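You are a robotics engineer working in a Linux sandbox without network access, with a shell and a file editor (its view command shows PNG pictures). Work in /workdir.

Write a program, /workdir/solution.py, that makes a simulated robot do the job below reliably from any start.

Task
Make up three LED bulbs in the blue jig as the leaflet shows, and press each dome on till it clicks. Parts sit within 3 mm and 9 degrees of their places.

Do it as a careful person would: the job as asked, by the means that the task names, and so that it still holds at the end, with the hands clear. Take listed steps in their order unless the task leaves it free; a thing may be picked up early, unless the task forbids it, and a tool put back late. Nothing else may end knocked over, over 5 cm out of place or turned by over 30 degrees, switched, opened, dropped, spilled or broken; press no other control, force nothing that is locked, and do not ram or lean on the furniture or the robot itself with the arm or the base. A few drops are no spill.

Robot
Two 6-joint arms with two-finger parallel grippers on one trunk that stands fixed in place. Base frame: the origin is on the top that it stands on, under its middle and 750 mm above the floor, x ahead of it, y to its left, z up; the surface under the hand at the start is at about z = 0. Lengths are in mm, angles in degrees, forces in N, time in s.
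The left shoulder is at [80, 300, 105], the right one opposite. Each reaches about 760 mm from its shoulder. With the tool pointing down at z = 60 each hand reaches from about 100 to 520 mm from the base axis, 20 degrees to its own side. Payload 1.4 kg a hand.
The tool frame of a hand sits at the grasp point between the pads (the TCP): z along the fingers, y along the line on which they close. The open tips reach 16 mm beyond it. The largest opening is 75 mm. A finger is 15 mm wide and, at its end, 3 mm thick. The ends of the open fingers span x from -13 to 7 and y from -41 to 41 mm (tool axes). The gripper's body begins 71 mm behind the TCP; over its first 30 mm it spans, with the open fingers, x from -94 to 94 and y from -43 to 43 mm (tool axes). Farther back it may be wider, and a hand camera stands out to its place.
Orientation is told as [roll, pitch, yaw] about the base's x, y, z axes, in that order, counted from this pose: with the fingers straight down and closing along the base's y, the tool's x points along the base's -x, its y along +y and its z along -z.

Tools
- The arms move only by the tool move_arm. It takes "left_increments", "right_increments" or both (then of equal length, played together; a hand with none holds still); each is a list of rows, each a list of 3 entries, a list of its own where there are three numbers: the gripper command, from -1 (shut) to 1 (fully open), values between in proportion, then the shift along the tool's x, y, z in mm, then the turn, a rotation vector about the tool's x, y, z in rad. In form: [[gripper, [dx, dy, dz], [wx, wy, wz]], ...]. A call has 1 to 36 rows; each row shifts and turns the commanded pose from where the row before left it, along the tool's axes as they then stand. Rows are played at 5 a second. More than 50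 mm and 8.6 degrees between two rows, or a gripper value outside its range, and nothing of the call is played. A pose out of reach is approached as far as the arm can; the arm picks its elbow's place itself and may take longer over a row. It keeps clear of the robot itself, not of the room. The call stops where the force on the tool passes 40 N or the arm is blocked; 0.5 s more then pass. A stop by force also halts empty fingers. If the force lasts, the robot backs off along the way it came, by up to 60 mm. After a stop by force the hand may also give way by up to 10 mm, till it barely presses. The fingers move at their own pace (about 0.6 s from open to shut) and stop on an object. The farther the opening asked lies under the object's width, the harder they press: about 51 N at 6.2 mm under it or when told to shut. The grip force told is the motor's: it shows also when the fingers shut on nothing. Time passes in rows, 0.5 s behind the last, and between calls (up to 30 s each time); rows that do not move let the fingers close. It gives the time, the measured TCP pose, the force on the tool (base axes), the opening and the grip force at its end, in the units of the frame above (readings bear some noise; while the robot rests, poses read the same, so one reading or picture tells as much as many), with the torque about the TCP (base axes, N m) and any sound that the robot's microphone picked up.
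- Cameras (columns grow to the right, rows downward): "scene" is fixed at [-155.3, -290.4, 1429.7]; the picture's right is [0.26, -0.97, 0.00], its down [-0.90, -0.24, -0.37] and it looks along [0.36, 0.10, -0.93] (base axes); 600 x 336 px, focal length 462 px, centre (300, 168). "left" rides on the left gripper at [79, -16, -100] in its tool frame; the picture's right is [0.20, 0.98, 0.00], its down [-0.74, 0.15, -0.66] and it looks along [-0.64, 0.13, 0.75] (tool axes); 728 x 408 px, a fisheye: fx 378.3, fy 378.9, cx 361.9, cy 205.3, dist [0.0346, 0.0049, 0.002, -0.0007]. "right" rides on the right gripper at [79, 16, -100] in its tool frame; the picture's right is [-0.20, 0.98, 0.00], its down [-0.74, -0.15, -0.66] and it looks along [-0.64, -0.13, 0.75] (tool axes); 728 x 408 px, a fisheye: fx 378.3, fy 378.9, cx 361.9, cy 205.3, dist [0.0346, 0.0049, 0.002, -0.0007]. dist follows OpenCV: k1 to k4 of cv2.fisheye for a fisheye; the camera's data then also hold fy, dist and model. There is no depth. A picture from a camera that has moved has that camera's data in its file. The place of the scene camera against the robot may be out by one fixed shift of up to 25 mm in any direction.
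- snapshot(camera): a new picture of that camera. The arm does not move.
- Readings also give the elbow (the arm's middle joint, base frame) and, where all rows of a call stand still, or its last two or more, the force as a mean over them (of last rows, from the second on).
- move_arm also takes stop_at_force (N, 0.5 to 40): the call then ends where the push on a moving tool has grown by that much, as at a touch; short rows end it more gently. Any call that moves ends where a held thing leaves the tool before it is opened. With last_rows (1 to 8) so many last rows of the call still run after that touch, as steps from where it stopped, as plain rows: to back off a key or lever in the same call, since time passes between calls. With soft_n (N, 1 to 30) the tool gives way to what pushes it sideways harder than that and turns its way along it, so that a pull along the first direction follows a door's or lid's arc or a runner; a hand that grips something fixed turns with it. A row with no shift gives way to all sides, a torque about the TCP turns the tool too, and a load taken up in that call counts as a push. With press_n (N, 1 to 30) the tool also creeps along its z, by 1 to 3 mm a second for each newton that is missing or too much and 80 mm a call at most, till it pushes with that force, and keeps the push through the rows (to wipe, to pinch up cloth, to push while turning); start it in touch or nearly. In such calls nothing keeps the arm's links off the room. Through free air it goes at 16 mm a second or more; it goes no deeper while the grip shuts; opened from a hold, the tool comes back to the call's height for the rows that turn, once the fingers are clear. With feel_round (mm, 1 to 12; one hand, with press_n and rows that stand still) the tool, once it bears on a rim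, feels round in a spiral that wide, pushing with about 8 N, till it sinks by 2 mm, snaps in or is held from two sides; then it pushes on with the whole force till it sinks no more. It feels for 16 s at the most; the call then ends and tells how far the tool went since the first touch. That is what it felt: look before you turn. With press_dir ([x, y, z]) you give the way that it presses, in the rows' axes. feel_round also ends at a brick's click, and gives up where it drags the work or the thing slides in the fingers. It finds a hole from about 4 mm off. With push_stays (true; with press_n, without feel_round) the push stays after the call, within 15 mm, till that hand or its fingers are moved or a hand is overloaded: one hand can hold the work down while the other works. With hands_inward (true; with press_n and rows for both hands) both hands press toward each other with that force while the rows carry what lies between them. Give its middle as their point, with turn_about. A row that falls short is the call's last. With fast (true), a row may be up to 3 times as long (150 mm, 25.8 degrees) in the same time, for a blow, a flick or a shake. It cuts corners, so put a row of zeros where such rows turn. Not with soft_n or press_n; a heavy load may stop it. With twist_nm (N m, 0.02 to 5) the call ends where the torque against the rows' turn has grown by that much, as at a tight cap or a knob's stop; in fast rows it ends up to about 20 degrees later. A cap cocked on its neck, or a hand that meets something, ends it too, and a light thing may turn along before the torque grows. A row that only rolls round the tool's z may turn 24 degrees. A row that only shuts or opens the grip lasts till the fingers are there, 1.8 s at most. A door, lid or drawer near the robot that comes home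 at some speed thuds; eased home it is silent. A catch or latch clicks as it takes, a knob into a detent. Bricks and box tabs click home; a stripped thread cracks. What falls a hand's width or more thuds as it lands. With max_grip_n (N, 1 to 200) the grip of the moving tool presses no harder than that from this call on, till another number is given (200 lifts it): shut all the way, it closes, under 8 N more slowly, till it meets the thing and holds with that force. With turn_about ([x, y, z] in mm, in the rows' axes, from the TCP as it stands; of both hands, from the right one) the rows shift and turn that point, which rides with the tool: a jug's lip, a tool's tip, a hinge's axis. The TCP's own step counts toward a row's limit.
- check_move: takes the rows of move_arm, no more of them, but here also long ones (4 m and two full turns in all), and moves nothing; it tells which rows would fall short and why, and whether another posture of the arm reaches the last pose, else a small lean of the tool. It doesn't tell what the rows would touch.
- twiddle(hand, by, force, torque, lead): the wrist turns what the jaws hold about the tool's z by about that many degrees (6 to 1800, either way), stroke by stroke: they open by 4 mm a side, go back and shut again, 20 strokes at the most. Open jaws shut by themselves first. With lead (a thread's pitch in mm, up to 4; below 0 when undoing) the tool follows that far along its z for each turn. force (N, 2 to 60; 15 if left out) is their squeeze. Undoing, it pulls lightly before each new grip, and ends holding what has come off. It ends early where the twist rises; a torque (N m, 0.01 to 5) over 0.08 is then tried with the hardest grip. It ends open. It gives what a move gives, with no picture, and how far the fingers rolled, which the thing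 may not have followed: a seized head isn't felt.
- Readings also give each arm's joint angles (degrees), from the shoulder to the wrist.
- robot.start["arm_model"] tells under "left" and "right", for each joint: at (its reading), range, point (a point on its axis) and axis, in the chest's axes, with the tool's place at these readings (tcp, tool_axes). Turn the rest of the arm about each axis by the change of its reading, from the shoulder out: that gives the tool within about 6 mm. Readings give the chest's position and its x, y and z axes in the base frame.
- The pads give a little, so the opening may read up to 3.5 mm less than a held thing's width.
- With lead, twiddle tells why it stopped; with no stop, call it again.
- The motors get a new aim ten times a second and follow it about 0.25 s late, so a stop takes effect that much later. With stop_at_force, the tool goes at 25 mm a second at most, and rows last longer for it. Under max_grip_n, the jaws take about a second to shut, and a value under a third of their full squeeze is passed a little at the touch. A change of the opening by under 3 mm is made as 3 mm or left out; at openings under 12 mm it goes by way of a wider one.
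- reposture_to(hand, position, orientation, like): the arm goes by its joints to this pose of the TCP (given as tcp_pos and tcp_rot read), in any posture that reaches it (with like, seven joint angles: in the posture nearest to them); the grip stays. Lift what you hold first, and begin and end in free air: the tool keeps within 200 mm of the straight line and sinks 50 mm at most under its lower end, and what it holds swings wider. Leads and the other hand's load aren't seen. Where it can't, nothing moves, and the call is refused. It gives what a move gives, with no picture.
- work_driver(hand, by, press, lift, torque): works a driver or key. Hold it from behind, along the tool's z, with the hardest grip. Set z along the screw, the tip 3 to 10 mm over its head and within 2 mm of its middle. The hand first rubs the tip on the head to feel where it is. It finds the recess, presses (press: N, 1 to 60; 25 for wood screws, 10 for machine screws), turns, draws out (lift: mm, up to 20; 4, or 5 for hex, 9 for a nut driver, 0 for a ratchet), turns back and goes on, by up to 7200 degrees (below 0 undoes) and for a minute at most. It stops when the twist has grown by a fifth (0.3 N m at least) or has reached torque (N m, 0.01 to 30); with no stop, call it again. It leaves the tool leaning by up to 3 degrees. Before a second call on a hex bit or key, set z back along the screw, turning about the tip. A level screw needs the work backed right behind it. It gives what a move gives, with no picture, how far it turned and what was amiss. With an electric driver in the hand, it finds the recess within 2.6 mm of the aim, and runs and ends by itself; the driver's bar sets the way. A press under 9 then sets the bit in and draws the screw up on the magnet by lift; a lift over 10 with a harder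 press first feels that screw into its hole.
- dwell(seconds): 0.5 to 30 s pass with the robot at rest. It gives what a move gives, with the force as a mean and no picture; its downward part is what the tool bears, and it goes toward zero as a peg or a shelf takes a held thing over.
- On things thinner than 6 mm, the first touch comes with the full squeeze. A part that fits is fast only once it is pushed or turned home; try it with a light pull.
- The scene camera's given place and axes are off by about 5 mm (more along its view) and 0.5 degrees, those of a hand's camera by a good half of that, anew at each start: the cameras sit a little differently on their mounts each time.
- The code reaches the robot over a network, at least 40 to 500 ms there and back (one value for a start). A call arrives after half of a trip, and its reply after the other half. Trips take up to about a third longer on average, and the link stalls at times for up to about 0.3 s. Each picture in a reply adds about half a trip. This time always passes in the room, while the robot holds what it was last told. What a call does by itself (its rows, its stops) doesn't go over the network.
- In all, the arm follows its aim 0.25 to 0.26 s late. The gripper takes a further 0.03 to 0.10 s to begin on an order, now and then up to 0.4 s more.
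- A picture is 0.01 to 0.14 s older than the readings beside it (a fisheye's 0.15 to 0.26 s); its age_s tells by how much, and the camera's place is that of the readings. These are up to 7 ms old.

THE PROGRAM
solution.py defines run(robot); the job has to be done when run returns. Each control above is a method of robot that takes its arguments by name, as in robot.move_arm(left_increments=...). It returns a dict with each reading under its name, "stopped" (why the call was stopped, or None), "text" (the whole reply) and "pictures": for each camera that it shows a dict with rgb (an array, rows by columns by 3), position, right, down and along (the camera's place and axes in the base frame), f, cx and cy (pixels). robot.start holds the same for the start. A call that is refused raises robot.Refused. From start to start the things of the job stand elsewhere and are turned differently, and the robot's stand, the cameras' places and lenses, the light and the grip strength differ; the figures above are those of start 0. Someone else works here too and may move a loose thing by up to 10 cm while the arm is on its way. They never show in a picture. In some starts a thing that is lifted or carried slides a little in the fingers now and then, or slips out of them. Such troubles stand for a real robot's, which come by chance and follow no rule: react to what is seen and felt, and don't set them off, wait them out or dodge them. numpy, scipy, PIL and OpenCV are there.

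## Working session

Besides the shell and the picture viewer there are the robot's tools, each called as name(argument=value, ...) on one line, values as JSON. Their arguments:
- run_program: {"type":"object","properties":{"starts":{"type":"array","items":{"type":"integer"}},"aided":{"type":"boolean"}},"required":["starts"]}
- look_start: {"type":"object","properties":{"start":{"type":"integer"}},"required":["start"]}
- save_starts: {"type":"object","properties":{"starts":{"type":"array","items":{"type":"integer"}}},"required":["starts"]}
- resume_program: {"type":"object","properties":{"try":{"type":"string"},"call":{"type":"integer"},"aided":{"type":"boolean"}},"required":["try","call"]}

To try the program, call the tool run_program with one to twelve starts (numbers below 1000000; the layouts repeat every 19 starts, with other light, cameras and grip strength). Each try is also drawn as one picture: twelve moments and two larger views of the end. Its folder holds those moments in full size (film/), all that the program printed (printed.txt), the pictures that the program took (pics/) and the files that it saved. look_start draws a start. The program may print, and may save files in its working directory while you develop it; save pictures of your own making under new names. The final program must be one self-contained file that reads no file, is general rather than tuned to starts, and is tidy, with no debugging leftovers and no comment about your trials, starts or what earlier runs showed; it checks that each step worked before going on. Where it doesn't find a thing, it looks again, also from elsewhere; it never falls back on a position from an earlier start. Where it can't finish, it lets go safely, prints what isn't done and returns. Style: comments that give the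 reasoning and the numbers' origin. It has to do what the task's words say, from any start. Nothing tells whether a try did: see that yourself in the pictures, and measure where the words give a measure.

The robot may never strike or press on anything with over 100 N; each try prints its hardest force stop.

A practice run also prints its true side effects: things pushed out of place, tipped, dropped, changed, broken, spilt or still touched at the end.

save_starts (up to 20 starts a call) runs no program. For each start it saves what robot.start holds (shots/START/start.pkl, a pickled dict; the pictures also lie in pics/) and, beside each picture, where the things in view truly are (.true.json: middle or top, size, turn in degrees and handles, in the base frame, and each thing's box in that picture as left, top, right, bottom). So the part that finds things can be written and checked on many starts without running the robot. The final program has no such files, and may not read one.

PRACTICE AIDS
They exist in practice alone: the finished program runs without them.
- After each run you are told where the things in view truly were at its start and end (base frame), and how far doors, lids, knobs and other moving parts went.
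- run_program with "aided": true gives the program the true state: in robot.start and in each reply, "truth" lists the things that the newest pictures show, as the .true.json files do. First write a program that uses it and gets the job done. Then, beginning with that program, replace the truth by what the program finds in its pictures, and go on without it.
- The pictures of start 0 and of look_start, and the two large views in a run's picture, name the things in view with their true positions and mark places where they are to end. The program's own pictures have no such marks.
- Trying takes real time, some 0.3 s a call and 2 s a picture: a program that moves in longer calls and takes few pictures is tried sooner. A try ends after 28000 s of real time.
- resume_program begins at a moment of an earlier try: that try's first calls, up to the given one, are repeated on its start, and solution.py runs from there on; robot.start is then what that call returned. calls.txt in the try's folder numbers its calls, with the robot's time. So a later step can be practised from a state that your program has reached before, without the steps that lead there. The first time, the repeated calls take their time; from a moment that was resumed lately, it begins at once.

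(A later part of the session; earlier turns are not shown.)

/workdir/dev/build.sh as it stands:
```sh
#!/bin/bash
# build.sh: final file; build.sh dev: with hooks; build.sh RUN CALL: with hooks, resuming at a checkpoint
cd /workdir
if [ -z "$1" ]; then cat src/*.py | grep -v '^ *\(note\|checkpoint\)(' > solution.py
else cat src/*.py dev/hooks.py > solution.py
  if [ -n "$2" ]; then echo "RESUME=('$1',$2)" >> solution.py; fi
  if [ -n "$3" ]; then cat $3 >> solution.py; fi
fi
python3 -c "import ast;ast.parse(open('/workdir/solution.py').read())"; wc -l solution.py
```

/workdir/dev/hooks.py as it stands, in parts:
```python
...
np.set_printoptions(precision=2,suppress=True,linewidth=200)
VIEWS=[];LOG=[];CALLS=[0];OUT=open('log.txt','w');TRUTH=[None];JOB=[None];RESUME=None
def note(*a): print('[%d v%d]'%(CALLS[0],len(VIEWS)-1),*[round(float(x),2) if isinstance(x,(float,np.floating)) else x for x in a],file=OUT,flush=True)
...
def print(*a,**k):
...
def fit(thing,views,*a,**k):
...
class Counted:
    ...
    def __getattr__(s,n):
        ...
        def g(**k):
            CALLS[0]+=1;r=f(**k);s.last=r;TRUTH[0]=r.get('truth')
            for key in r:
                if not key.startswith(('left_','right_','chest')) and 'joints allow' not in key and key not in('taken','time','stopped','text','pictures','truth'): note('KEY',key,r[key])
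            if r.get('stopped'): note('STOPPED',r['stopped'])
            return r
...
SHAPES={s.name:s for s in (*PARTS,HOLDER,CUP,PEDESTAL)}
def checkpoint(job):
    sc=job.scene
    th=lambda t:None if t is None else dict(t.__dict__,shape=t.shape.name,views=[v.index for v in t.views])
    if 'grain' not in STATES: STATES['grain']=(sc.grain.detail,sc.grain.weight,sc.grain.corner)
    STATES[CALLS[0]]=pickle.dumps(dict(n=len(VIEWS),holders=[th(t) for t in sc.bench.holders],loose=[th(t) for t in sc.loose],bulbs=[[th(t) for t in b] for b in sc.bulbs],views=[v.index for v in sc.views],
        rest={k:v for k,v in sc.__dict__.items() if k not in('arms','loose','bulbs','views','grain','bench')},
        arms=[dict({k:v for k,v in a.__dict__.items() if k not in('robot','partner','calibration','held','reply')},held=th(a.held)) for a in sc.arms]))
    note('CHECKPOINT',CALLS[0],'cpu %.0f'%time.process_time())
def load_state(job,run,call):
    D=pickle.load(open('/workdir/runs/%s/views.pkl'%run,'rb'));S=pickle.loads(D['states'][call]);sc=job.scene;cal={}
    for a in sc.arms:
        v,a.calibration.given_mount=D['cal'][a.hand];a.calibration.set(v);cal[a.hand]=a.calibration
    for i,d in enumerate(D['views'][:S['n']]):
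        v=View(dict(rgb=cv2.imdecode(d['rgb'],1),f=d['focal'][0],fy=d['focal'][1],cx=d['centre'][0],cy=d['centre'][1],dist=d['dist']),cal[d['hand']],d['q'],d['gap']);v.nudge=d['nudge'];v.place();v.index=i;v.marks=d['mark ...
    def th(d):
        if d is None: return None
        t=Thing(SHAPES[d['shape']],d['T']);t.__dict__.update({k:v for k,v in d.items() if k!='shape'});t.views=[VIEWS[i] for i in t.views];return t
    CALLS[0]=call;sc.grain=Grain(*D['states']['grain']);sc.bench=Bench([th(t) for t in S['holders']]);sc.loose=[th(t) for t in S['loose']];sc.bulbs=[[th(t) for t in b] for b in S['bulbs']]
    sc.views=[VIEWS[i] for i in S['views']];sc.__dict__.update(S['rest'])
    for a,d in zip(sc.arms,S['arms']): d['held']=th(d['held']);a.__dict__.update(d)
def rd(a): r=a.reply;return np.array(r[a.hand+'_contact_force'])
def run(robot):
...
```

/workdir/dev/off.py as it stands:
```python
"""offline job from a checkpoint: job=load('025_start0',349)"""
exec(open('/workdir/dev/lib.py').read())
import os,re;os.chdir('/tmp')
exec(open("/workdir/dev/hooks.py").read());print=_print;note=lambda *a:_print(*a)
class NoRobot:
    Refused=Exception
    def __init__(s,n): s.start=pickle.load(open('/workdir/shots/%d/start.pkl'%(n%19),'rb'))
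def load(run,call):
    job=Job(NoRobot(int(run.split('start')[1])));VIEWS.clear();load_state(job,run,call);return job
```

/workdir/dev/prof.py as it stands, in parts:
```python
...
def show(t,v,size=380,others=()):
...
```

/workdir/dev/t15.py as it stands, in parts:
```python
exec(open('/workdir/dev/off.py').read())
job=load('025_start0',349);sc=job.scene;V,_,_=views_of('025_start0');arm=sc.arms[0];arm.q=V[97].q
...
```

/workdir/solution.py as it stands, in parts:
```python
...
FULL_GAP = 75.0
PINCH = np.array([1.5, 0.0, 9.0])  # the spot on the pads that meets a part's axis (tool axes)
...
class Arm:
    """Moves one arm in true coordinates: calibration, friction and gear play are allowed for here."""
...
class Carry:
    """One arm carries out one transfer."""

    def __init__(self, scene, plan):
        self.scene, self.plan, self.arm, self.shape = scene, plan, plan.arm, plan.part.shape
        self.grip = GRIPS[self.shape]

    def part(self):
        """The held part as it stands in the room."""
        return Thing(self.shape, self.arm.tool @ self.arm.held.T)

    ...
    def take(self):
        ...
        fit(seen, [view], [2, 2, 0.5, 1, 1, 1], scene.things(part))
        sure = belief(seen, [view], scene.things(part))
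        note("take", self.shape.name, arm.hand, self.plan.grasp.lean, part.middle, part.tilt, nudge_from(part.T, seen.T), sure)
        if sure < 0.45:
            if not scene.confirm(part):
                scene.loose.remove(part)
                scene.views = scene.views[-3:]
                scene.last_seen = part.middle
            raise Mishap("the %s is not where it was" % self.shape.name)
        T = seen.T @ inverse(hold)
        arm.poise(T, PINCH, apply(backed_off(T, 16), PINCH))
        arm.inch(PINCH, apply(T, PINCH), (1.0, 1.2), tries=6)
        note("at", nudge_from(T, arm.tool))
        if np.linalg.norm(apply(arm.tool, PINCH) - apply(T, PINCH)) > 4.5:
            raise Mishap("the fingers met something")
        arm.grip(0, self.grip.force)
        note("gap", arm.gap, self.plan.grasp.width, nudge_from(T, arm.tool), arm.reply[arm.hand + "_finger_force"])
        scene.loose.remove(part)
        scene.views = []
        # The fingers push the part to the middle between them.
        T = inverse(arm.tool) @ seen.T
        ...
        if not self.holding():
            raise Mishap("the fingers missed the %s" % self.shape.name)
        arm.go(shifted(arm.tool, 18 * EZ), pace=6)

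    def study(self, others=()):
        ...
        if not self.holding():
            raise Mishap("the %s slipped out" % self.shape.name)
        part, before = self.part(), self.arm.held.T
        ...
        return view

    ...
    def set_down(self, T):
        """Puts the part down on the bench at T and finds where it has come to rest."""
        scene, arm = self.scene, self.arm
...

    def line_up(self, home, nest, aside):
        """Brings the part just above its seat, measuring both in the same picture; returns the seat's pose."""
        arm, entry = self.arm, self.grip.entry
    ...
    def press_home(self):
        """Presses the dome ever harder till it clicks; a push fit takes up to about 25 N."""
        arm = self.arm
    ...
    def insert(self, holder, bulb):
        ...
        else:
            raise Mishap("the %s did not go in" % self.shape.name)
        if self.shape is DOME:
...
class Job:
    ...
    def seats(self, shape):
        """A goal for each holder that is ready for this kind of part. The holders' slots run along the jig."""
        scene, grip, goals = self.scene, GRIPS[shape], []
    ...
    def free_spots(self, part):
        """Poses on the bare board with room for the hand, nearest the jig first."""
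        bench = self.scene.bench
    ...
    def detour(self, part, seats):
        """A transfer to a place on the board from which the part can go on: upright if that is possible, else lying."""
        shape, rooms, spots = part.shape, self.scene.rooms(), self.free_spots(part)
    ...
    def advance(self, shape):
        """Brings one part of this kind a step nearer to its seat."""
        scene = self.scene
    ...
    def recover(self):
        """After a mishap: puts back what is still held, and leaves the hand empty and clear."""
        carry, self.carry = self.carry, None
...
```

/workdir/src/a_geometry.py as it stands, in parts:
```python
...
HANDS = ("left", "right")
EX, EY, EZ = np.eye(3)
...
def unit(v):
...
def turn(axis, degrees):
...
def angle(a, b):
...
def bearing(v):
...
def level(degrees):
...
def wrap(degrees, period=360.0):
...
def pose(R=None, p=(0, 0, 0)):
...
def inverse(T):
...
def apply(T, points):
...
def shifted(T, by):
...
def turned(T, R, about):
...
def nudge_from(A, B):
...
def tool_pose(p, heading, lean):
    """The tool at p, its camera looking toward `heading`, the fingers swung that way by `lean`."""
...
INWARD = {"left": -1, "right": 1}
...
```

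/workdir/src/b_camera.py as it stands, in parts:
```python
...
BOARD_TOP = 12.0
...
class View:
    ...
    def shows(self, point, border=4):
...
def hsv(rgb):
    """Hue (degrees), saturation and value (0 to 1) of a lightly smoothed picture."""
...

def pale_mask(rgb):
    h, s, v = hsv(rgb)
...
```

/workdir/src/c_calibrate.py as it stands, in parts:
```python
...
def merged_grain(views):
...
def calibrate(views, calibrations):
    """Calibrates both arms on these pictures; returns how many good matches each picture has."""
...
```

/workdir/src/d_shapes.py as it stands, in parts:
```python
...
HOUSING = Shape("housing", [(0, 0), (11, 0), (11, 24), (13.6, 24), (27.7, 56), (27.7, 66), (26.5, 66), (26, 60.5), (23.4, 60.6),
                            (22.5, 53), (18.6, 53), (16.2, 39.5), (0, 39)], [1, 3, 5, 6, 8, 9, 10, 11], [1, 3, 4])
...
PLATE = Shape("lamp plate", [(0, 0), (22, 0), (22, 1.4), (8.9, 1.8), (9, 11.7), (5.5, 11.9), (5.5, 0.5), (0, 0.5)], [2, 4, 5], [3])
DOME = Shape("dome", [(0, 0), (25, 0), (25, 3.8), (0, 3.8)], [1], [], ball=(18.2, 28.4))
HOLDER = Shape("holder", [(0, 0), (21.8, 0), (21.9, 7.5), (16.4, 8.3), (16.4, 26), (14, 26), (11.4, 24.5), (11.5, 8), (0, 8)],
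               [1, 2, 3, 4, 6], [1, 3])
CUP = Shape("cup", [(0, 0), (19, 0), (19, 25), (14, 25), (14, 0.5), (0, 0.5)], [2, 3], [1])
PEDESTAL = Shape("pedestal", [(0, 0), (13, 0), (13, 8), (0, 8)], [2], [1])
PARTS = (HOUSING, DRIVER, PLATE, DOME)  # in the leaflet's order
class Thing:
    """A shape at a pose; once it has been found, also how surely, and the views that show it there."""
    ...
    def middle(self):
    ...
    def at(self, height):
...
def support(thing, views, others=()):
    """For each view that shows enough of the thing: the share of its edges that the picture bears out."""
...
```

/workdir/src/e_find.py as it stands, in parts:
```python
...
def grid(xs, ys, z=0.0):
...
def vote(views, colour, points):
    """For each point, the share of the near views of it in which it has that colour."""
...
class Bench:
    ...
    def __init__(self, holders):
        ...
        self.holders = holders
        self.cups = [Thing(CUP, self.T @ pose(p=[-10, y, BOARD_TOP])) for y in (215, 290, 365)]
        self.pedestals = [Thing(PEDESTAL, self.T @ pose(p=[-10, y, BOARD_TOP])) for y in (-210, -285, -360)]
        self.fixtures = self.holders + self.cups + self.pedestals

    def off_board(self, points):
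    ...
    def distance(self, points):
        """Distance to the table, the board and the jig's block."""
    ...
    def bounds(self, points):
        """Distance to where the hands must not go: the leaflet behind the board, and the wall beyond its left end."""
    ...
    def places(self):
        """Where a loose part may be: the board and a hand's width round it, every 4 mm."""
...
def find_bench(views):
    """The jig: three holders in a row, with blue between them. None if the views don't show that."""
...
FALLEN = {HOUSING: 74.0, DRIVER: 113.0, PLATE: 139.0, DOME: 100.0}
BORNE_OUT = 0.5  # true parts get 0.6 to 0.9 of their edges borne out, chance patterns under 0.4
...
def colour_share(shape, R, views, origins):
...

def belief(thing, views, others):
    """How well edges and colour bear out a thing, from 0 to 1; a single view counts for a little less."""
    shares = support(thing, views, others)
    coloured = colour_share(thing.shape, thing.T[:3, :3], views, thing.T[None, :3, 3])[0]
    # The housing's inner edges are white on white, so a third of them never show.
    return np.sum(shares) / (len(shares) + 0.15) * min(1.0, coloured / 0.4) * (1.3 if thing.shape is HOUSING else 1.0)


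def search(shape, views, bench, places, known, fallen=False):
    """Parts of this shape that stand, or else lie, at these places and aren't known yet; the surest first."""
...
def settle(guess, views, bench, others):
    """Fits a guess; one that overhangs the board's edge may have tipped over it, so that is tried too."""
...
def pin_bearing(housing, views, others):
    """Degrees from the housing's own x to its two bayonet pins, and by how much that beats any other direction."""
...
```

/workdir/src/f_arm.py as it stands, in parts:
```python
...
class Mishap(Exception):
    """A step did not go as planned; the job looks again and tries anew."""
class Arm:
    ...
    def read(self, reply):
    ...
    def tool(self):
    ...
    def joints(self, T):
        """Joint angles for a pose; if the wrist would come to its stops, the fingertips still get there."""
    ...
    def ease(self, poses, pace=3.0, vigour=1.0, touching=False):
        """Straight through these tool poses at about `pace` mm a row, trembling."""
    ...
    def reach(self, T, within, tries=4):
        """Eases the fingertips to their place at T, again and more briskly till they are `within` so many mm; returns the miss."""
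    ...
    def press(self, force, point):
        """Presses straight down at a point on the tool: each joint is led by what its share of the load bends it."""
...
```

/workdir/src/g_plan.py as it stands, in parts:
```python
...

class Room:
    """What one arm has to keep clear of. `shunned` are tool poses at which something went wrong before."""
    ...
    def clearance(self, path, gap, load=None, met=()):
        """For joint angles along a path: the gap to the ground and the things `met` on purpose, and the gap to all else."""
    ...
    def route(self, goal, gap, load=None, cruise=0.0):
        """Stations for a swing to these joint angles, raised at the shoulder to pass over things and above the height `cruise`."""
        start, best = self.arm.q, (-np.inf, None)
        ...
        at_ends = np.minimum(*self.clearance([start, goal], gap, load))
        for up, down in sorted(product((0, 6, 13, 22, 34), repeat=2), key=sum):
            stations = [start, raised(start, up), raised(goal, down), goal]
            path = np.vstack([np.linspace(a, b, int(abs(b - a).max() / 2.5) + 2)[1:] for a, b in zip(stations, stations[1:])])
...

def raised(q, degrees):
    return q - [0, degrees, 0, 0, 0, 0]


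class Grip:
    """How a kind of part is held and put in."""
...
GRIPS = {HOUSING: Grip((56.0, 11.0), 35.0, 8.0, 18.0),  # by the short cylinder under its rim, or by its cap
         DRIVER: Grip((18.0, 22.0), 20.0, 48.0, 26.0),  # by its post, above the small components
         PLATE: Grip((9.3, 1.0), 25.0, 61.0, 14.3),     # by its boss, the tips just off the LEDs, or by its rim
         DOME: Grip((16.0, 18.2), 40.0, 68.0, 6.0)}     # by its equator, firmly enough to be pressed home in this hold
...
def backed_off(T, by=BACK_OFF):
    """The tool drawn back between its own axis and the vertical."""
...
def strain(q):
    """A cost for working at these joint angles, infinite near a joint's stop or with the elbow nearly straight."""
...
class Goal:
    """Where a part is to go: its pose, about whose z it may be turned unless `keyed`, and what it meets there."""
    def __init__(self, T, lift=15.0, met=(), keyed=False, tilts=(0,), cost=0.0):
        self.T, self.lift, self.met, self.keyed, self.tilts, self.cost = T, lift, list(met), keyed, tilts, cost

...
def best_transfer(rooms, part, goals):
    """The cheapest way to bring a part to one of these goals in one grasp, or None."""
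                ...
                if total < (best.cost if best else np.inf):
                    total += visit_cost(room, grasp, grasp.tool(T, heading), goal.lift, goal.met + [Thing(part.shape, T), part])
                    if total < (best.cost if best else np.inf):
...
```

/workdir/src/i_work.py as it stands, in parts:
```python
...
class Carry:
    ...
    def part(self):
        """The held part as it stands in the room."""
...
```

```bash
cd /workdir; python3 - <<'E'
import re
def sub(f,a,b):
    s=open(f).read();assert s.count(a)==1,(f,a,s.count(a));open(f,'w').write(s.replace(a,b))
sub('src/g_plan.py','''raised at the shoulder to pass over things and above the height `cruise`."""''','''lifted to pass over things and above the height `cruise`. None if there is no way."""''')
sub('src/g_plan.py','''        for up, down in sorted(product((0, 6, 13, 22, 34), repeat=2), key=sum):
            stations = [start, raised(start, up), raised(goal, down), goal]''','''        for up, down in sorted(product(LIFTS, repeat=2), key=np.sum):
            stations = [start, start - up, goal - down, goal]''')
sub('src/g_plan.py','''def raised(q, degrees):
    return q - [0, degrees, 0, 0, 0, 0]


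''','')
sub('src/g_plan.py','''class Room:''','''# Degrees by which a swing may turn the shoulder, which lifts the hand, and the elbow, which takes it out from the arm's base.
LIFTS = [np.array([0, shoulder, elbow, 0, 0, 0]) for shoulder, elbow in ((0, 0), (6, 0), (13, 0), (22, 0), (34, 0), (0, 18), (8, 30))]


class Room:''')
sub('src/g_plan.py','self.T, self.lift, self.met, self.keyed, self.tilts, self.cost = T, lift, list(met), keyed, tilts, cost','self.T, self.lift, self.met, self.keyed, self.tilts, self.cost = T, lift, met, keyed, tilts, cost')
sub('src/g_plan.py','goal.met + [Thing(part.shape, T), part])','[*goal.met, part])')
sub('src/b_camera.py','''def pale_mask(rgb):''','''def yellow_mask(rgb):
    h, s, v = hsv(rgb)
    return (h > 35) & (h < 70) & (s > 0.3) & (v > 0.2)


def pale_mask(rgb):''')
sub('src/e_find.py','''def belief(thing, views, others):
    """How well edges and colour bear out a thing, from 0 to 1; a single view counts for a little less."""
    shares = support(thing, views, others)
    coloured = colour_share(thing.shape, thing.T[:3, :3], views, thing.T[None, :3, 3])[0]
    # The housing's inner edges are white on white, so a third of them never show.
    return np.sum(shares) / (len(shares) + 0.15) * min(1.0, coloured / 0.4) * (1.3 if thing.shape is HOUSING else 1.0)
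''','''def edge_belief(thing, views, others):
    """How well edges bear out a thing, from 0 to 1; a single view counts for a little less."""
    shares = support(thing, views, others)
    # The housing's inner edges are white on white, so a third of them never show.
    return np.sum(shares) / (len(shares) + 0.15) * (1.3 if thing.shape is HOUSING else 1.0)


def belief(part, views, others):
    """How well edges and colour bear out a loose part."""
    coloured = colour_share(part.shape, part.T[:3, :3], views, part.T[None, :3, 3])[0]
    return edge_belief(part, views, others) * min(1.0, coloured / 0.4)


def seated_belief(part, views, others):
    """The same in a housing, which hides the usual colours. A plate's rim looks like the bare step, so its LEDs must show."""
    leds = apply(part.T, [17.5 * level(a) + 2 * EZ for a in range(0, 360, 7)])
    return edge_belief(part, views, others) * (min(1.0, vote(views, yellow_mask, leds).mean() / 0.1) if part.shape is PLATE else 1.0)
''')
E
cat > dev/t17.py <<'E'
exec(open('/workdir/dev/off.py').read())
D=pickle.load(open('/workdir/runs/025_start0/views.pkl','rb'));job=load('025_start0',max(k for k in D['states'] if k!='grain'));sc=job.scene
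for i in (48,53,63,116,122,126,130,134,138,143,148,152):
    v=VIEWS[i];T0=D['views'][i]['marks'][-1][1];name=D['views'][i]['marks'][-1][0];k=PARTS.index(SHAPES[name])
    b=int(np.argmin([np.linalg.norm(h.T[:2,3]-T0[:2,3]) for h in sc.bench.holders]));h=sc.bench.holders[b];st=[t for t in sc.bulbs[b] if t.shape is not HOLDER];out=[]
    for kk in (k,k+1):
        if kk>3: continue
        for hh in (0,.5,1):
            sh=PARTS[kk];p=Thing(sh,shifted(st[kk].T,hh*GRIPS[sh].entry*EZ));o=[h]+st[:kk];fit(p,[v],[1.5,1.5,2,3,3,0],o)
            leds = apply(p.T, [17.5 * level(a) + 2 * EZ for a in range(0, 360, 7)])
            out.append('%.2f(%.1f%s)'%(seated_belief(p,[v],o),np.linalg.norm(p.middle-st[kk].middle),' y%.2f'%vote([v],yellow_mask,leds).mean() if sh is PLATE else ''))
        out.append('|')
    print(i,name,*out)
for b in range(3):
  for i in range(25):
    v=VIEWS[i];h=sc.bench.holders[b]
    if np.linalg.norm(v.eye-h.middle)<280 and v.shows(h.at(40),40):
        p=Thing(HOUSING,pose(p=h.at(8)));fit(p,[v],[1.5,1.5,2,3,3,0],[h]);print('%.2f'%seated_belief(p,[v],[h]),end=' ')
E
python3 dev/t17.py
```

```text
48 housing 0.79(0.1) 0.26(8.8) 0.27(17.3) | 0.19(0.5) 0.20(13.5) 0.18(24.9) |
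53 housing 0.78(0.1) 0.22(9.0) 0.21(21.0) | 0.20(1.4) 0.13(12.0) 0.07(25.6) |
63 housing 0.83(0.0) 0.23(9.8) 0.23(20.4) | 0.24(1.2) 0.21(11.4) 0.11(26.5) |
116 driver board 0.60(0.8) 0.35(13.5) 0.12(26.8) | 0.00(0.4 y0.00) 0.00(8.2 y0.00) 0.00(14.3 y0.00) |
122 driver board 0.67(0.4) 0.37(13.1) 0.16(26.4) | 0.00(0.6 y0.00) 0.00(7.0 y0.00) 0.00(16.0 y0.00) |
126 driver board 0.56(0.6) 0.37(13.0) 0.21(26.7) | 0.00(1.2 y0.00) 0.00(7.6 y0.00) 0.00(15.3 y0.00) |
130 lamp plate 0.71(2.1 y0.50) 0.39(5.9 y0.13) 0.16(15.0 y0.06) | 0.31(2.7) 0.34(5.1) 0.24(7.8) |
134 lamp plate 0.69(2.1 y0.52) 0.26(5.7 y0.13) 0.16(15.1 y0.06) | 0.30(0.8) 0.31(1.5) 0.33(3.7) |
138 lamp plate 0.69(1.2 y0.48) 0.39(8.8 y0.19) 0.24(17.1 y0.08) | 0.31(1.9) 0.32(1.9) 0.27(4.9) |
143 dome 0.76(0.3) 0.75(0.5) 0.36(4.3) |
148 dome 0.77(1.2) 0.78(1.3) 0.34(2.5) |
152 dome 0.80(1.2) 0.81(1.2) 0.80(1.3) |
0.14 0.08 0.09 0.11 0.10 0.15 0.16 0.08 0.15 0.08 0.06 0.00 0.10 0.11 
```

```bash
cd /workdir; cat > src/h_job.py <<'E'


# ----------------------------------------------------------------- the scene

# First looks, as (x, y inward from the arm's own base, z, heading inward, lean): between them they cover the bench
# from both sides, turn every joint for the calibration, and stay well above the tallest part (78 mm).
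SURVEY = [(330, 0, 150, 0, 8), (210, -10, 140, -5, 0), (240, 0, 140, 80, 0), (330, 50, 130, 60, 12), (240, 110, 140, -75, 0),
          (190, 170, 140, 30, 3), (250, 260, 150, 50, 7), (340, 230, 160, 20, 15), (370, 190, 135, -40, 14),
          (300, 150, 125, 10, 25), (370, 40, 150, -65, 12)]
SURVEY_RIGHT_END = [(350, -180, 150, -20, 10), (230, -220, 140, -50, 3), (240, -130, 140, 60, 0)]  # on the left is a wall


class Scene:
    """What stands where, and how the arms get about and look at it."""

    def __init__(self, robot):
        self.arms = [Arm(robot, hand) for hand in HANDS]
        self.arms[0].partner, self.arms[1].partner = self.arms[::-1]
        self.loose = []
        self.bulbs = []    # for each holder a list: the holder and the parts that are seated in it
        self.views = []    # the pictures taken since anything last moved
        self.shunned = []  # tool poses at which something went wrong
        self.grain = self.bench = self.last_seen = None

    def things(self, but=None):
        return [thing for thing in self.bench.stands + self.loose + sum(self.bulbs, []) if thing is not but]

    def missing(self, shape):
        return len(self.bulbs) - sum(thing.shape is shape for thing in self.things())

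    def lose(self, part):
        self.loose.remove(part)
        self.views, self.last_seen = self.views[-3:], part.middle

    # ---- moving about

    def parked(self, arm):
        return arm.calibration.joints(tool_pose([260, -310 * INWARD[arm.hand], 200], 0, 18))

    def at_rest(self, arm):
        return abs(arm.q - self.parked(arm)).max() < 3

    def rooms(self, but=None):
        """Each arm's room while the other is parked; changing arms costs a little."""
        return [Room(self.bench, self.things(but), arm, self.parked(arm.partner), 2.0 * self.at_rest(arm), self.shunned) for arm in self.arms]

    def route(self, arm, q, other_q):
        load = None if arm.held is None else apply(arm.held.T, arm.held.shape.skin)
        # Any loose part may have been moved, so the way leads above the tallest of them wherever it stood.
        cruise = BOARD_TOP + 10 + max([part.shape.height for part in self.loose], default=0)
        return Room(self.bench, self.things(), arm, other_q).route(q, max(arm.gap, arm.opening), load, cruise)

    def swing(self, arm, q):
        stations = self.route(arm, q, arm.partner.q)
        if stations is None:
            raise Mishap("no free way")
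        arm.swing(stations)

    def park(self, arm):
        if not self.at_rest(arm):
            self.swing(arm, self.parked(arm))

    def travel(self, arm, T):
        self.park(arm.partner)
        self.swing(arm, arm.joints(T))

    # ---- looking

    def look(self, arm):
        self.views = self.views[-39:] + [arm.look(self.grain)]
        return self.views[-1]

    def watch(self, point, distance=100.0, earlier=()):
        """A list with a picture of a point `distance` beyond the fingers, from another side than the earlier views; empty if out of sight."""
        sights = [unit(view.eye - point) for view in earlier if np.linalg.norm(view.eye - point) < distance + 160]
        choices = []
        for room, heading, lean, back in product(self.rooms(), range(0, 360, 30), (0, 15, 30, 45), (0, 40, 100)):
            T = tool_pose(point, heading, lean) @ pose(p=[10, 0, -distance - back])
            q, sight = room.arm.calibration.joints(T), unit(apply(T, room.arm.calibration.mount[:3, 3]) - point)
            if T[2, 3] > 105 and strain(q) < np.inf:
                sameness = sum(max(0, 50 - angle(sight, other)) for other in sights)
                choices.append((strain(q) + 2 * room.surcharge + 0.1 * abs(lean - 20) + 0.1 * back + 0.4 * sameness, room, q))
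        for _, room, q in sorted(choices, key=lambda choice: choice[0]):
            arm = room.arm
            if np.min(room.clearance([q], arm.gap)) > 15 and self.route(arm, q, self.parked(arm.partner)):
                self.park(arm.partner)
                self.swing(arm, q)
                return [self.look(arm)]
        return []

    def survey(self, higher):
        """Calibrates the arms and finds the jig and the parts."""
        for arm in self.arms[::-1]:
            s = INWARD[arm.hand]
            for x, y, z, heading, lean in SURVEY_RIGHT_END * (s > 0) + SURVEY:
                arm.swing([arm.calibration.joints(tool_pose([x, s * (y - 300), z + higher], s * heading, lean + higher / 3))])
                self.look(arm)
            arm.swing([self.parked(arm)])
        calibrate(self.views, [arm.calibration for arm in self.arms])
        note("calibrated", *[arm.calibration.values for arm in self.arms])
        self.bench = find_bench(self.views)
        if self.bench is None:
            raise Mishap("the jig was not found")
        self.bulbs, self.last_seen = [[holder] for holder in self.bench.holders], self.bench.T[:3, 3]
        self.grain = merged_grain(self.views)
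        for fallen, shape in product((False, True), PARTS):
            if self.missing(shape):
                self.loose += search(shape, self.views, self.bench, self.bench.places(), self.things(), fallen)[:self.missing(shape)]
        note("found", *["%s %s t%d %.2f" % (part.shape.name[:2], part.middle.round(), part.tilt, part.sure) for part in self.loose])

    def confirm(self, part):
        """Looks at a loose part from two more sides and measures it anew; if it isn't really there, it counts as lost."""
        views = self.watch(part.middle)
        views += self.watch(part.middle, earlier=views)
        sure, seen = settle(Thing(part.shape, part.T), views, self.bench, self.things(part))
        note("confirm", part.shape.name, sure, seen.middle, seen.tilt)
        if sure > BORNE_OUT:
            part.T, part.views = seen.T, part.views + views
        else:
            self.lose(part)
        return sure > BORNE_OUT

    def spot(self, shape, near, radius):
        """Searches the present views round a place for one missing part; tells whether a closer look bears it out."""
        around = self.bench.places()
        around = around[np.linalg.norm(around[:, :2] - near[:2], axis=1) < radius]
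        found = [part for fallen in (False, True) for part in search(shape, self.views, self.bench, around, self.things(), fallen)]
        note("spot", shape.name, near, *["%s t%d %.2f" % (part.middle.round(), part.tilt, part.sure) for part in found])
        for part in sorted(found, key=lambda part: -part.sure)[:3]:
            self.loose.append(part)
            if self.confirm(part):
                return True
        return False

    def seek(self, shape):
        """Finds one missing part, looking first round the place where one was lost and then all over the bench."""
        near = self.last_seen
        tour = sorted(apply(self.bench.T, grid(np.arange(-140, 200, 110), np.arange(-495, 500, 110))), key=lambda place: np.linalg.norm(place - near))
        for place in [near] + [near + 75 * level(a) for a in range(0, 360, 90)] + tour:
            place = place * [1, 1, 0] + (BOARD_TOP + 10) * EZ
            if self.bench.bounds(place) > 0 and self.watch(place, 150.0, self.views[-2:]) and self.spot(shape, place, 130):
                return True
        return False

    def inspect(self, shape, seat, views):
        """Looks for a part on or just above its seat, from more sides if need be. Returns it (or None) and whether it is home."""
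        for looks_left in (2, 1, 0):
            rated = []
            for share in (0, 0.3, 0.6, 1):
                part = Thing(shape, shifted(seat.T, share * GRIPS[shape].entry * EZ))
                fit(part, views, [1.5, 1.5, 2, 3, 3, 0], seat.met)
                rated.append((seated_belief(part, views, seat.met) - 0.05 * (share > 0), part))
            sure, part = max(rated, key=lambda pair: pair[0])
            there = sure > 0.45  # seated parts rate 0.55 to 0.85, empty seats 0.35 at most
            off = np.linalg.norm(part.middle - Thing(shape, seat.T).middle)
            note("inspect", shape.name, sure, off, part.tilt)
            if (there and off < 3.5 and part.tilt < 7) or not looks_left:
                break
            views = views + self.watch(part.middle, 70.0, views)
        part.views = views
        return part if there else None, there and off < 3.5 and part.tilt < 7

    def find_pins(self, housing):
        """Turns the housing's frame so that its x runs through the pins."""
        for looks_left in range(5, -1, -1):
            degrees, lead = pin_bearing(housing, housing.views, self.things(housing))
            note("pins", wrap(bearing(housing.T[:3, 0]) + degrees, 180), lead)
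            if lead > 0.2 or not looks_left:  # wrong directions lead by 0.1 at most
                break
            housing.views = housing.views + self.watch(housing.at(8), earlier=housing.views)
        housing.T = housing.T @ pose(turn(EZ, degrees))
E
cat > src/i_work.py <<'E'


# ------------------------------------------------------------------- the job

ARRIVAL = 15.0  # mm above the first possible touch at which a part arrives from a swing
HOVER = 6.0     # and at which it is lined up
STEP = 8.0      # mm by which the command runs ahead of a sinking part; blocked, that makes a push of about 6 N
HOME = 2.8      # mm within which a part counts as down on its seat
CIRCLES = (1.5, 2.5, 4.0)  # mm round which a part feels for its hole; the narrowest fit has 0.5 mm of play
TWISTS = (6, 12, 18, 12, 6, 0, -6, -12, -18)  # degrees at which a housing feels for the slots, which forgive about 4


class Carry:
    """One arm carries out one transfer."""

    def __init__(self, scene, plan):
        self.scene, self.plan, self.arm, self.shape = scene, plan, plan.arm, plan.part.shape
        self.grip = GRIPS[self.shape]

    def part(self):
        """The held part as it stands in the room."""
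        return Thing(self.shape, self.arm.tool @ self.arm.held.T)

    def tool_for(self, T):
        return T @ inverse(self.arm.held.T)

    def height(self, home):
        return self.part().T[2, 3] - home[2, 3]

    def holding(self):
        return self.arm.held is not None and abs(self.arm.gap - self.plan.grasp.width + 1) < 4

    def take(self):
        scene, arm, part = self.scene, self.arm, self.plan.part
        arm.opening = self.plan.grasp.opening
        scene.travel(arm, backed_off(self.plan.take))
        view, seen = scene.look(arm), Thing(self.shape, part.T)
        fit(seen, [view], [2, 2, 0.5, 1, 1, 1], scene.things(part))
        sure = belief(seen, [view], scene.things(part))
        note("take", self.shape.name, arm.hand, self.plan.grasp.lean, part.middle, part.tilt, nudge_from(part.T, seen.T), sure)
        if sure < 0.45:
            scene.confirm(part)
            raise Mishap("the %s is not where it was" % self.shape.name)
        T = seen.T @ inverse(part.T) @ self.plan.take
        arm.ease([backed_off(T, 4)], pace=5.0)
        if arm.reach(T, within=1.6) > 4:
            raise Mishap("the fingers met something")
        arm.grip(0, self.grip.force)
        note("gap", arm.gap, self.plan.grasp.width, nudge_from(T, arm.tool))
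        scene.lose(part)
        scene.views = []
        # The fingers push the part to the middle between them.
        T = inverse(arm.tool) @ seen.T
        arm.held = Thing(self.shape, shifted(T, -apply(T, self.plan.grasp.height * EZ)[1] * EY))
        if not self.holding():
            raise Mishap("the fingers missed the %s" % self.shape.name)
        arm.ease([shifted(arm.tool, 18 * EZ)], pace=5.0)

    def study(self, others=()):
        """Takes a picture and measures how the part sits in the fingers, where it may have slid or swung."""
        arm = self.arm
        view, axes = arm.look(self.scene.grain), arm.tool[:3, :3]
        if not self.holding():
            raise Mishap("the %s slipped out" % self.shape.name)
        part = self.part()
        fit(part, [view], [0.6, 0.4, 0.6, 0.3, 0.3 if self.shape is DOME else 0.8, 0.3], others, (4, 3, 2, 1.5), axes)
        # One picture tells little about distance, so it has to favour another hold clearly.
        rated = [(edge_belief(part, [view], others) + 0.08, part)]
        for slide, swing in product((0, 4, 8), (0, -12, 12)):
            part = Thing(self.shape, shifted(turned(self.part().T, turn(axes[:, 1], swing), apply(arm.tool, PINCH)), -slide * EZ))
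            fit(part, [view], [2.5, 0.5, 2.5, 0.3, 6, 0.3], others, axes=axes)
            rated.append((edge_belief(part, [view], others), part))
        part = max(rated, key=lambda pair: pair[0])[1]
        note("held", nudge_from(arm.held.T, inverse(arm.tool) @ part.T), np.array([pair[0] for pair in rated]))
        arm.held.T = inverse(arm.tool) @ part.T
        return view

    def push(self, home, radius=0.0):
        """Aims a step below where the part is, on its way to `home`, circling by `radius`; returns how far it sank."""
        before = self.height(home)
        aim = shifted(home, max(before - STEP, -5) * EZ)
        circle = [shifted(aim, radius * min(1, a / 180, (720 - a) / 180) * level(a)) for a in range(45, 721, 45) if radius]
        self.arm.ease([self.tool_for(T) for T in [aim] + circle], pace=2.5, touching=True)
        note("  push", radius, nudge_from(home, self.part().T))
        return before - self.height(home)

    def lower(self, home):
        """Lowers the part step by step and feels about where it meets something; tells whether it got home."""
        circles, twists, radius, aim = list(CIRCLES), list(TWISTS), 0.0, home
        while True:
            sunk, height = self.push(aim, radius), self.height(home)
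            if height < HOME and height + sunk < STEP - 2:
                return True
            if sunk > 3:
                radius = 0.0
            elif self.shape is HOUSING and 7 < height < 13.5 and twists:  # the pins rest on the holder 11 mm above home
                radius, aim = 0.0, home @ pose(turn(EZ, twists.pop(0)))
            elif circles:
                radius = circles.pop(0)
            else:
                return False

    def let_go(self):
        arm, part = self.arm, self.part()
        arm.grip(self.plan.grasp.opening)
        arm.held = None
        arm.ease([backed_off(arm.tool)], pace=6.0)
        return part

    def set_down(self, T):
        """Puts the part down on the bench at T and finds where it has come to rest."""
        scene, arm = self.scene, self.arm
        scene.travel(arm, self.tool_for(shifted(T, ARRIVAL * EZ)))
        self.study()
        arm.reach(self.tool_for(shifted(T, HOVER * EZ)), within=3.0, tries=2)
        arm.ease([self.tool_for(shifted(T, -1.5 * EZ))], touching=True)
        scene.last_seen = self.let_go().middle
        scene.look(arm)
        scene.spot(self.shape, scene.last_seen, 50)

    def line_up(self, home, nest):
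        """Brings the part just above its seat, measuring both in the same picture; returns the seat's pose."""
        view = self.study([nest])
        fit(nest, [view], [1, 1, 0, 0, 0, 0], [self.part()], reaches=(4, 3, 2, 1.5))
        note("  nest", nest.T[:2, 3] - home[:2, 3], np.array(support(nest, [view], [self.part()])))
        home = pose(home[:3, :3], [*nest.T[:2, 3], home[2, 3]])
        self.arm.reach(self.tool_for(shifted(home, (self.grip.entry + HOVER) * EZ)), within=2.5, tries=3)
        return home

    def press_home(self):
        """Presses the dome ever harder till it clicks; a push fit takes up to about 25 N."""
        arm = self.arm
        for _ in range(3):
            start = arm.tool
            for force in range(5, 36, 3):
                # Gear play lets the reading sink by up to 12 mm; more means that the dome slides through the fingers.
                if arm.clicked or start[2, 3] - arm.tool[2, 3] > 14:
                    break
                arm.press(force, arm.held.at(0))
                note("  press", force, nudge_from(start, arm.tool), arm.clicked)
            arm.press(0, arm.held.at(0))
            if arm.clicked:
                return
            # Let go, it settles square on its seat.
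            arm.grip(FULL_GAP)
            arm.reach(start, within=2.0)
            arm.grip(0, self.grip.force)

    def insert(self):
        """Puts the part into its bulb and lets go of it."""
        arm, home, bulb = self.arm, self.plan.part_at, self.plan.goal.met
        nest, above = Thing(bulb[:2][-1].shape, bulb[:2][-1].T), (self.grip.entry + ARRIVAL) * EZ
        self.scene.travel(arm, self.tool_for(shifted(home, above)))
        arm.clicked = False
        for _ in range(3):
            home = self.line_up(home, nest)
            if self.lower(home):
                break
            arm.ease([self.tool_for(shifted(home, above))], touching=True)
        else:
            raise Mishap("the %s did not go in" % self.shape.name)
        if self.shape is DOME:
            self.press_home()
        self.let_go()


class Job:
    def __init__(self, robot):
        self.scene, self.carry = Scene(robot), None
        self.vain_searches = dict.fromkeys(PARTS, 0)

    def seats(self, shape):
        """A goal for each holder that is ready for this kind of part. The holders' slots run along the jig."""
        grip, R = GRIPS[shape], self.scene.bench.T[:3, :3] @ turn(EZ, 90)
        return [Goal(pose(R, bulb[0].at(grip.seat)), grip.entry + ARRIVAL, bulb, keyed=shape is HOUSING)
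                for bulb in self.scene.bulbs if len(bulb) == PARTS.index(shape) + 1]

    def free_spots(self, part):
        """Poses on the bare board with room for the hand, nearest the jig first."""
        bench = self.scene.bench
        spots = apply(bench.T, grid(np.arange(-75, 170, 40), np.arange(-400, 401, 50), BOARD_TOP))
        room = np.min([thing.distance(spots + 8 * EZ) for thing in self.scene.things(part)], 0)
        spots = spots[(room > 50) & (bench.distance(spots + 60 * EZ) > 45) & (np.linalg.norm(spots - part.middle, axis=1) > 50 * (part.tilt < 6))]
        return [pose(p=spot) for spot in sorted(spots, key=lambda spot: np.linalg.norm(spot - bench.T[:3, 3]))]

    def detour(self, part, seats):
        """A transfer to a place on the board from which the part can go on: upright if that is possible, else lying."""
        shape, rooms, spots = part.shape, self.scene.rooms(), self.free_spots(part)
        tilts = (0,) if shape is HOUSING or part.tilt < 50 else (0, 20, -20, 40, -40)  # from there a flat part drops upright
        upright = []
        for T in spots:
            onward = best_transfer(self.scene.rooms(part), Thing(shape, T), [Goal(goal.T, goal.lift, goal.met) for goal in seats])
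            if onward:
                upright.append(Goal(T, tilts=tilts, cost=onward.cost))
            if len(upright) == 12:
                break
        plan = best_transfer(rooms, part, upright) if upright else None
        lying = [Goal(T, tilts=(FALLEN[shape], -FALLEN[shape]), cost=0.01 * np.linalg.norm(T[:3, 3] - upright[0].T[:3, 3]))
                 for T in spots if upright and part.tilt > 50]
        while lying and not plan:
            plan = best_transfer(rooms, part, lying)
            if not plan:
                break
            lying.remove(plan.goal)
            if not best_transfer(self.scene.rooms(part), Thing(shape, plan.part_at), upright):
                plan = None
        return plan

    def next_transfer(self, shape):
        scene, seats = self.scene, self.seats(shape)
        # Far parts go first: only one arm reaches them, and they should get the holder on that side.
        parts = sorted((part for part in scene.loose if part.shape is shape), key=lambda part: -abs(part.middle[1]))
        for part in parts:
            if part.tilt < 6:
                if shape is HOUSING:
                    scene.find_pins(part)
                plan = best_transfer(scene.rooms(), part, seats)
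                if plan:
                    return plan
        for part in parts:
            plan = self.detour(part, seats)
            if plan:
                return plan
        for part in parts:
            scene.confirm(part)
        raise Mishap("no %s within reach" % shape.name)

    def take_stock(self, shape, seat, views, fastened):
        """Counts a part as seated if the pictures show it so, as loose if they show it askew; tells whether they show it."""
        part, home = self.scene.inspect(shape, seat, views)
        if home and fastened:
            seat.met.append(part if shape is HOUSING else Thing(shape, seat.T))
        elif part:
            self.scene.loose.append(part)
        return part is not None

    def find_lost(self, shape):
        """Looks for all that is missing of the parts still to come, since the hand could run into them."""
        scene = self.scene
        for seat in self.seats(shape):
            if scene.missing(shape) and np.linalg.norm(seat.T[:2, 3] - scene.last_seen[:2]) < 70:
                self.take_stock(shape, seat, scene.watch(seat.T[:3, 3], 90.0), fastened=shape is not DOME)
        for kind in PARTS[PARTS.index(shape):]:
            needed = kind is shape and not any(part.shape is shape for part in scene.loose)
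            while scene.missing(kind) and self.vain_searches[kind] < 1 + 2 * needed:
                self.vain_searches[kind] += not scene.seek(kind)

    def advance(self, shape):
        """Brings one part of this kind a step nearer to its seat."""
        self.find_lost(shape)
        if not self.seats(shape):
            return
        plan = self.next_transfer(shape)
        note("PLAN", shape.name, plan.arm.hand, plan.cost, "lean", plan.grasp.lean, "h", plan.grasp.height, plan.part.middle, plan.part.tilt, "->", plan.part_at[:3, 3], angle(plan.part_at[:3, 2], EZ))
        self.carry = Carry(self.scene, plan)
        self.carry.take()
        if plan.goal.met:
            self.carry.insert()
            self.scene.last_seen = plan.part_at[:3, 3]
            self.take_stock(shape, plan.goal, [self.scene.look(plan.arm)], fastened=shape is not DOME or plan.arm.clicked)
        else:
            self.carry.set_down(plan.part_at)
        self.carry = None
        checkpoint(self)

    def recover(self):
        """After a mishap: puts back what is still held, and leaves the hand empty and clear."""
        if self.carry is None:
            return
        carry, arm = self.carry, self.carry.arm
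        self.scene.shunned += [carry.plan.take, carry.plan.put]
        if carry.holding():
            arm.ease([shifted(arm.tool, 25 * EZ)], pace=5.0)
            carry.set_down(carry.plan.part.T)
        elif arm.held is not None:
            self.scene.last_seen = carry.let_go().middle
        else:
            arm.ease([backed_off(arm.tool, 30)], pace=6.0)
        self.carry = None

    def attempt(self, step, *arguments):
        try:
            self.recover()
            step(*arguments)
        except Mishap as mishap:
            print("Setback:", mishap)

    def work(self):
        scene = self.scene
        for higher in (0, 15, 30):
            if scene.bench is None:
                self.attempt(scene.survey, higher)
                checkpoint(self)
        if scene.bench is None:
            print("Not done: no bulb was made.")
            return
        for shape in PARTS:
            for _ in range(15):
                if self.seats(shape):
                    self.attempt(self.advance, shape)
        for arm in 2 * scene.arms:
            self.attempt(scene.park, arm)
        for name, bulb in zip(("left", "middle", "right"), scene.bulbs):
            if len(bulb) <= len(PARTS):
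                print("Not done: the %s bulb lacks its %s." % (name, ", ".join(shape.name for shape in PARTS[len(bulb) - 1:])))


def run(robot):
    Job(robot).work()
E
python3 - <<'E'
def sub(f,a,b):
    s=open(f).read();assert s.count(a)==1,(f,a,s.count(a));open(f,'w').write(s.replace(a,b))
sub('/workdir/src/e_find.py','''        self.cups = [Thing(CUP, self.T @ pose(p=[-10, y, BOARD_TOP])) for y in (215, 290, 365)]
        self.pedestals = [Thing(PEDESTAL, self.T @ pose(p=[-10, y, BOARD_TOP])) for y in (-210, -285, -360)]
        self.fixtures = self.holders + self.cups + self.pedestals
''','''        self.pedestals = [Thing(PEDESTAL, self.T @ pose(p=[-10, y, BOARD_TOP])) for y in (-210, -285, -360)]
        self.stands = self.pedestals + [Thing(CUP, self.T @ pose(p=[-10, y, BOARD_TOP])) for y in (215, 290, 365)]
''')
h='/workdir/dev/hooks.py'
sub(h,"""sc.bulbs=[[th(t) for t in b] for b in S['bulbs']]
""","""sc.bulbs=[[h]+[th(t) for t in b if t['shape']!='holder'] for h,b in zip(sc.bench.holders,S['bulbs'])]
""")
sub(h,"for a,d in zip(sc.arms,S['arms']): d['held']=th(d['held']);a.__dict__.update(d)","for a,d in zip(sc.arms,S['arms']): d['held']=th(d['held']);a.__dict__.update(d)\n    job.vain_searches.update({SHAPES[k]:v for k,v in S.get('vain',{}).items()})")
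sub(h,"STATES[CALLS[0]]=pickle.dumps(dict(n=len(VIEWS),","STATES[CALLS[0]]=pickle.dumps(dict(vain={k.name:v for k,v in job.vain_searches.items()},n=len(VIEWS),")
sub(h,"    sc=job.scene\n    th=","    sc=job.scene\n    if sc.bench is None: return\n    th=")
sub(h,"note('CHECKPOINT',CALLS[0],'cpu %.0f'%time.process_time())","note('CHECKPOINT',CALLS[0],'cpu %.0f'%time.process_time(),'sim',NOW[0])")
sub(h,"s.last=r;","s.last=r;NOW[0]=r.get('time');")
sub(h,"VIEWS=[];","NOW=[0];VIEWS=[];")
E
dev/build.sh dev
```

```text
1842 solution.py
```

run_program(starts=[19,1], aided=true)

```text
start 19: the program ran to its end; ended at 904 s after 365 calls; force stops 0; side effects: none; picture: runs/028_start19/film.png
truly, at the start (base frame, mm): bulb housing middle [219.0, 10.0, 45.0], turned -36.0 degrees; green driver board middle [485.0, 31.0, 26.0], turned -47.0 degrees; yellow-dotted lamp plate middle [304.0, -400.0, 26.0], turned -90.0 degrees; bulb housing middle [484.0, 147.0, 45.0], turned 123.0 degrees; green driver board middle [244.0, -104.0, 26.0], turned -107.0 degrees; yellow-dotted lamp plate middle [304.0, -475.0, 26.0], turned -90.0 degrees; bulb housing middle [405.0, 246.0, 45.0], turned 159.0 degrees; green driver board middle [229.0, 237.0, 26.0], turned 66.0 degrees; yellow-dotted lamp plate middle [304.0, -550.0, 26.0], turned -90.0 degrees; opal dome middle [430.0, -220.0, 35.0], turned -148.0 degrees; opal dome middle [436.0, -542.0, 35.0], turned 166.0 degrees; opal dome middle [366.0, -629.0, 35.0], turned 64.0 degrees; bulb job board middle [359.0, -190.0, 19.0], turned -90.0 degrees; blue bulb jig middle [314.0, -190.0, 35.0], turned -90.0 degrees; bulb leaflet middle [626.0, -209.0, 133.0], turned -90.0 degrees
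truly, at the end (base frame, mm): bulb housing middle [314.0, -285.0, 73.0], turned -93.0 degrees; green driver board middle [314.0, -285.0, 94.0], turned -79.0 degrees; yellow-dotted lamp plate middle [315.0, -95.0, 99.0], turned -84.0 degrees; bulb housing middle [314.0, -190.0, 73.0], turned 91.0 degrees; green driver board middle [315.0, -190.0, 94.0], turned -94.0 degrees; yellow-dotted lamp plate middle [315.0, -190.0, 99.0], turned -24.0 degrees; bulb housing middle [314.0, -95.0, 73.0], turned 91.0 degrees; green driver board middle [315.0, -95.0, 94.0], turned 76.0 degrees; yellow-dotted lamp plate middle [314.0, -285.0, 99.0], turned -51.0 degrees; opal dome middle [314.0, -95.0, 123.0], turned 149.0 degrees; opal dome middle [314.0, -190.0, 123.0], turned -122.0 degrees; opal dome middle [314.0, -285.0, 123.0], turned 122.0 degrees; blue bulb jig middle [314.0, -190.0, 35.0], turned -90.0 degrees; bulb job board middle [359.0, -190.0, 19.0], turned -90.0 degrees; bulb leaflet middle [626.0, -209.0, 133.0], turned -90.0 degrees
Setback: the lamp plate did not go in

start 1: the program ran to its end; ended at 1641 s after 608 calls; force stops 0; side effects: none; picture: runs/028_start1/film.png
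truly, at the start (base frame, mm): bulb housing middle [234.0, 149.0, 45.0], turned 82.0 degrees; green driver board middle [341.0, -63.0, 26.0], turned 9.0 degrees; yellow-dotted lamp plate middle [254.0, -300.0, 26.0], turned -90.0 degrees; bulb housing middle [339.0, 406.0, 20.0], turned -168.0 degrees; green driver board middle [359.0, 230.0, 26.0], turned 106.0 degrees; yellow-dotted lamp plate middle [254.0, -375.0, 26.0], turned -90.0 degrees; bulb housing middle [456.0, 193.0, 45.0], turned -64.0 degrees; green driver board middle [156.0, 270.0, 26.0], turned -175.0 degrees; yellow-dotted lamp plate middle [254.0, -450.0, 26.0], turned -90.0 degrees; opal dome middle [426.0, -179.0, 35.0], turned -16.0 degrees; opal dome middle [338.0, -335.0, 35.0], turned 50.0 degrees; opal dome middle [336.0, -524.0, 35.0], turned 40.0 degrees; bulb job board middle [309.0, -90.0, 19.0], turned -90.0 degrees; blue bulb jig middle [264.0, -90.0, 35.0], turned -90.0 degrees; bulb leaflet middle [577.0, -101.0, 133.0], turned -91.0 degrees
truly, at the end (base frame, mm): bulb housing middle [264.0, -90.0, 73.0], turned 90.0 degrees; green driver board middle [265.0, -90.0, 94.0], turned 39.0 degrees; bulb housing middle [264.0, -185.0, 73.0], turned 93.0 degrees; green driver board middle [264.0, 5.0, 94.0], turned 61.0 degrees; bulb housing middle [264.0, 5.0, 73.0], turned -86.0 degrees; green driver board middle [264.0, -186.0, 94.0], turned -141.0 degrees; opal dome middle [264.0, -90.0, 123.0], turned 14.0 degrees; opal dome middle [264.0, 5.0, 123.0], turned 65.0 degrees; opal dome middle [264.0, -185.0, 123.0], turned 117.0 degrees; blue bulb jig middle [264.0, -90.0, 35.0], turned -90.0 degrees; bulb job board middle [309.0, -90.0, 19.0], turned -90.0 degrees; bulb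 leaflet middle [577.0, -101.0, 133.0], turned -91.0 degrees
Setback: the housing is not where it was
Setback: the lamp plate did not go in
Setback: the lamp plate did not go in
Setback: the dome did not go in
```

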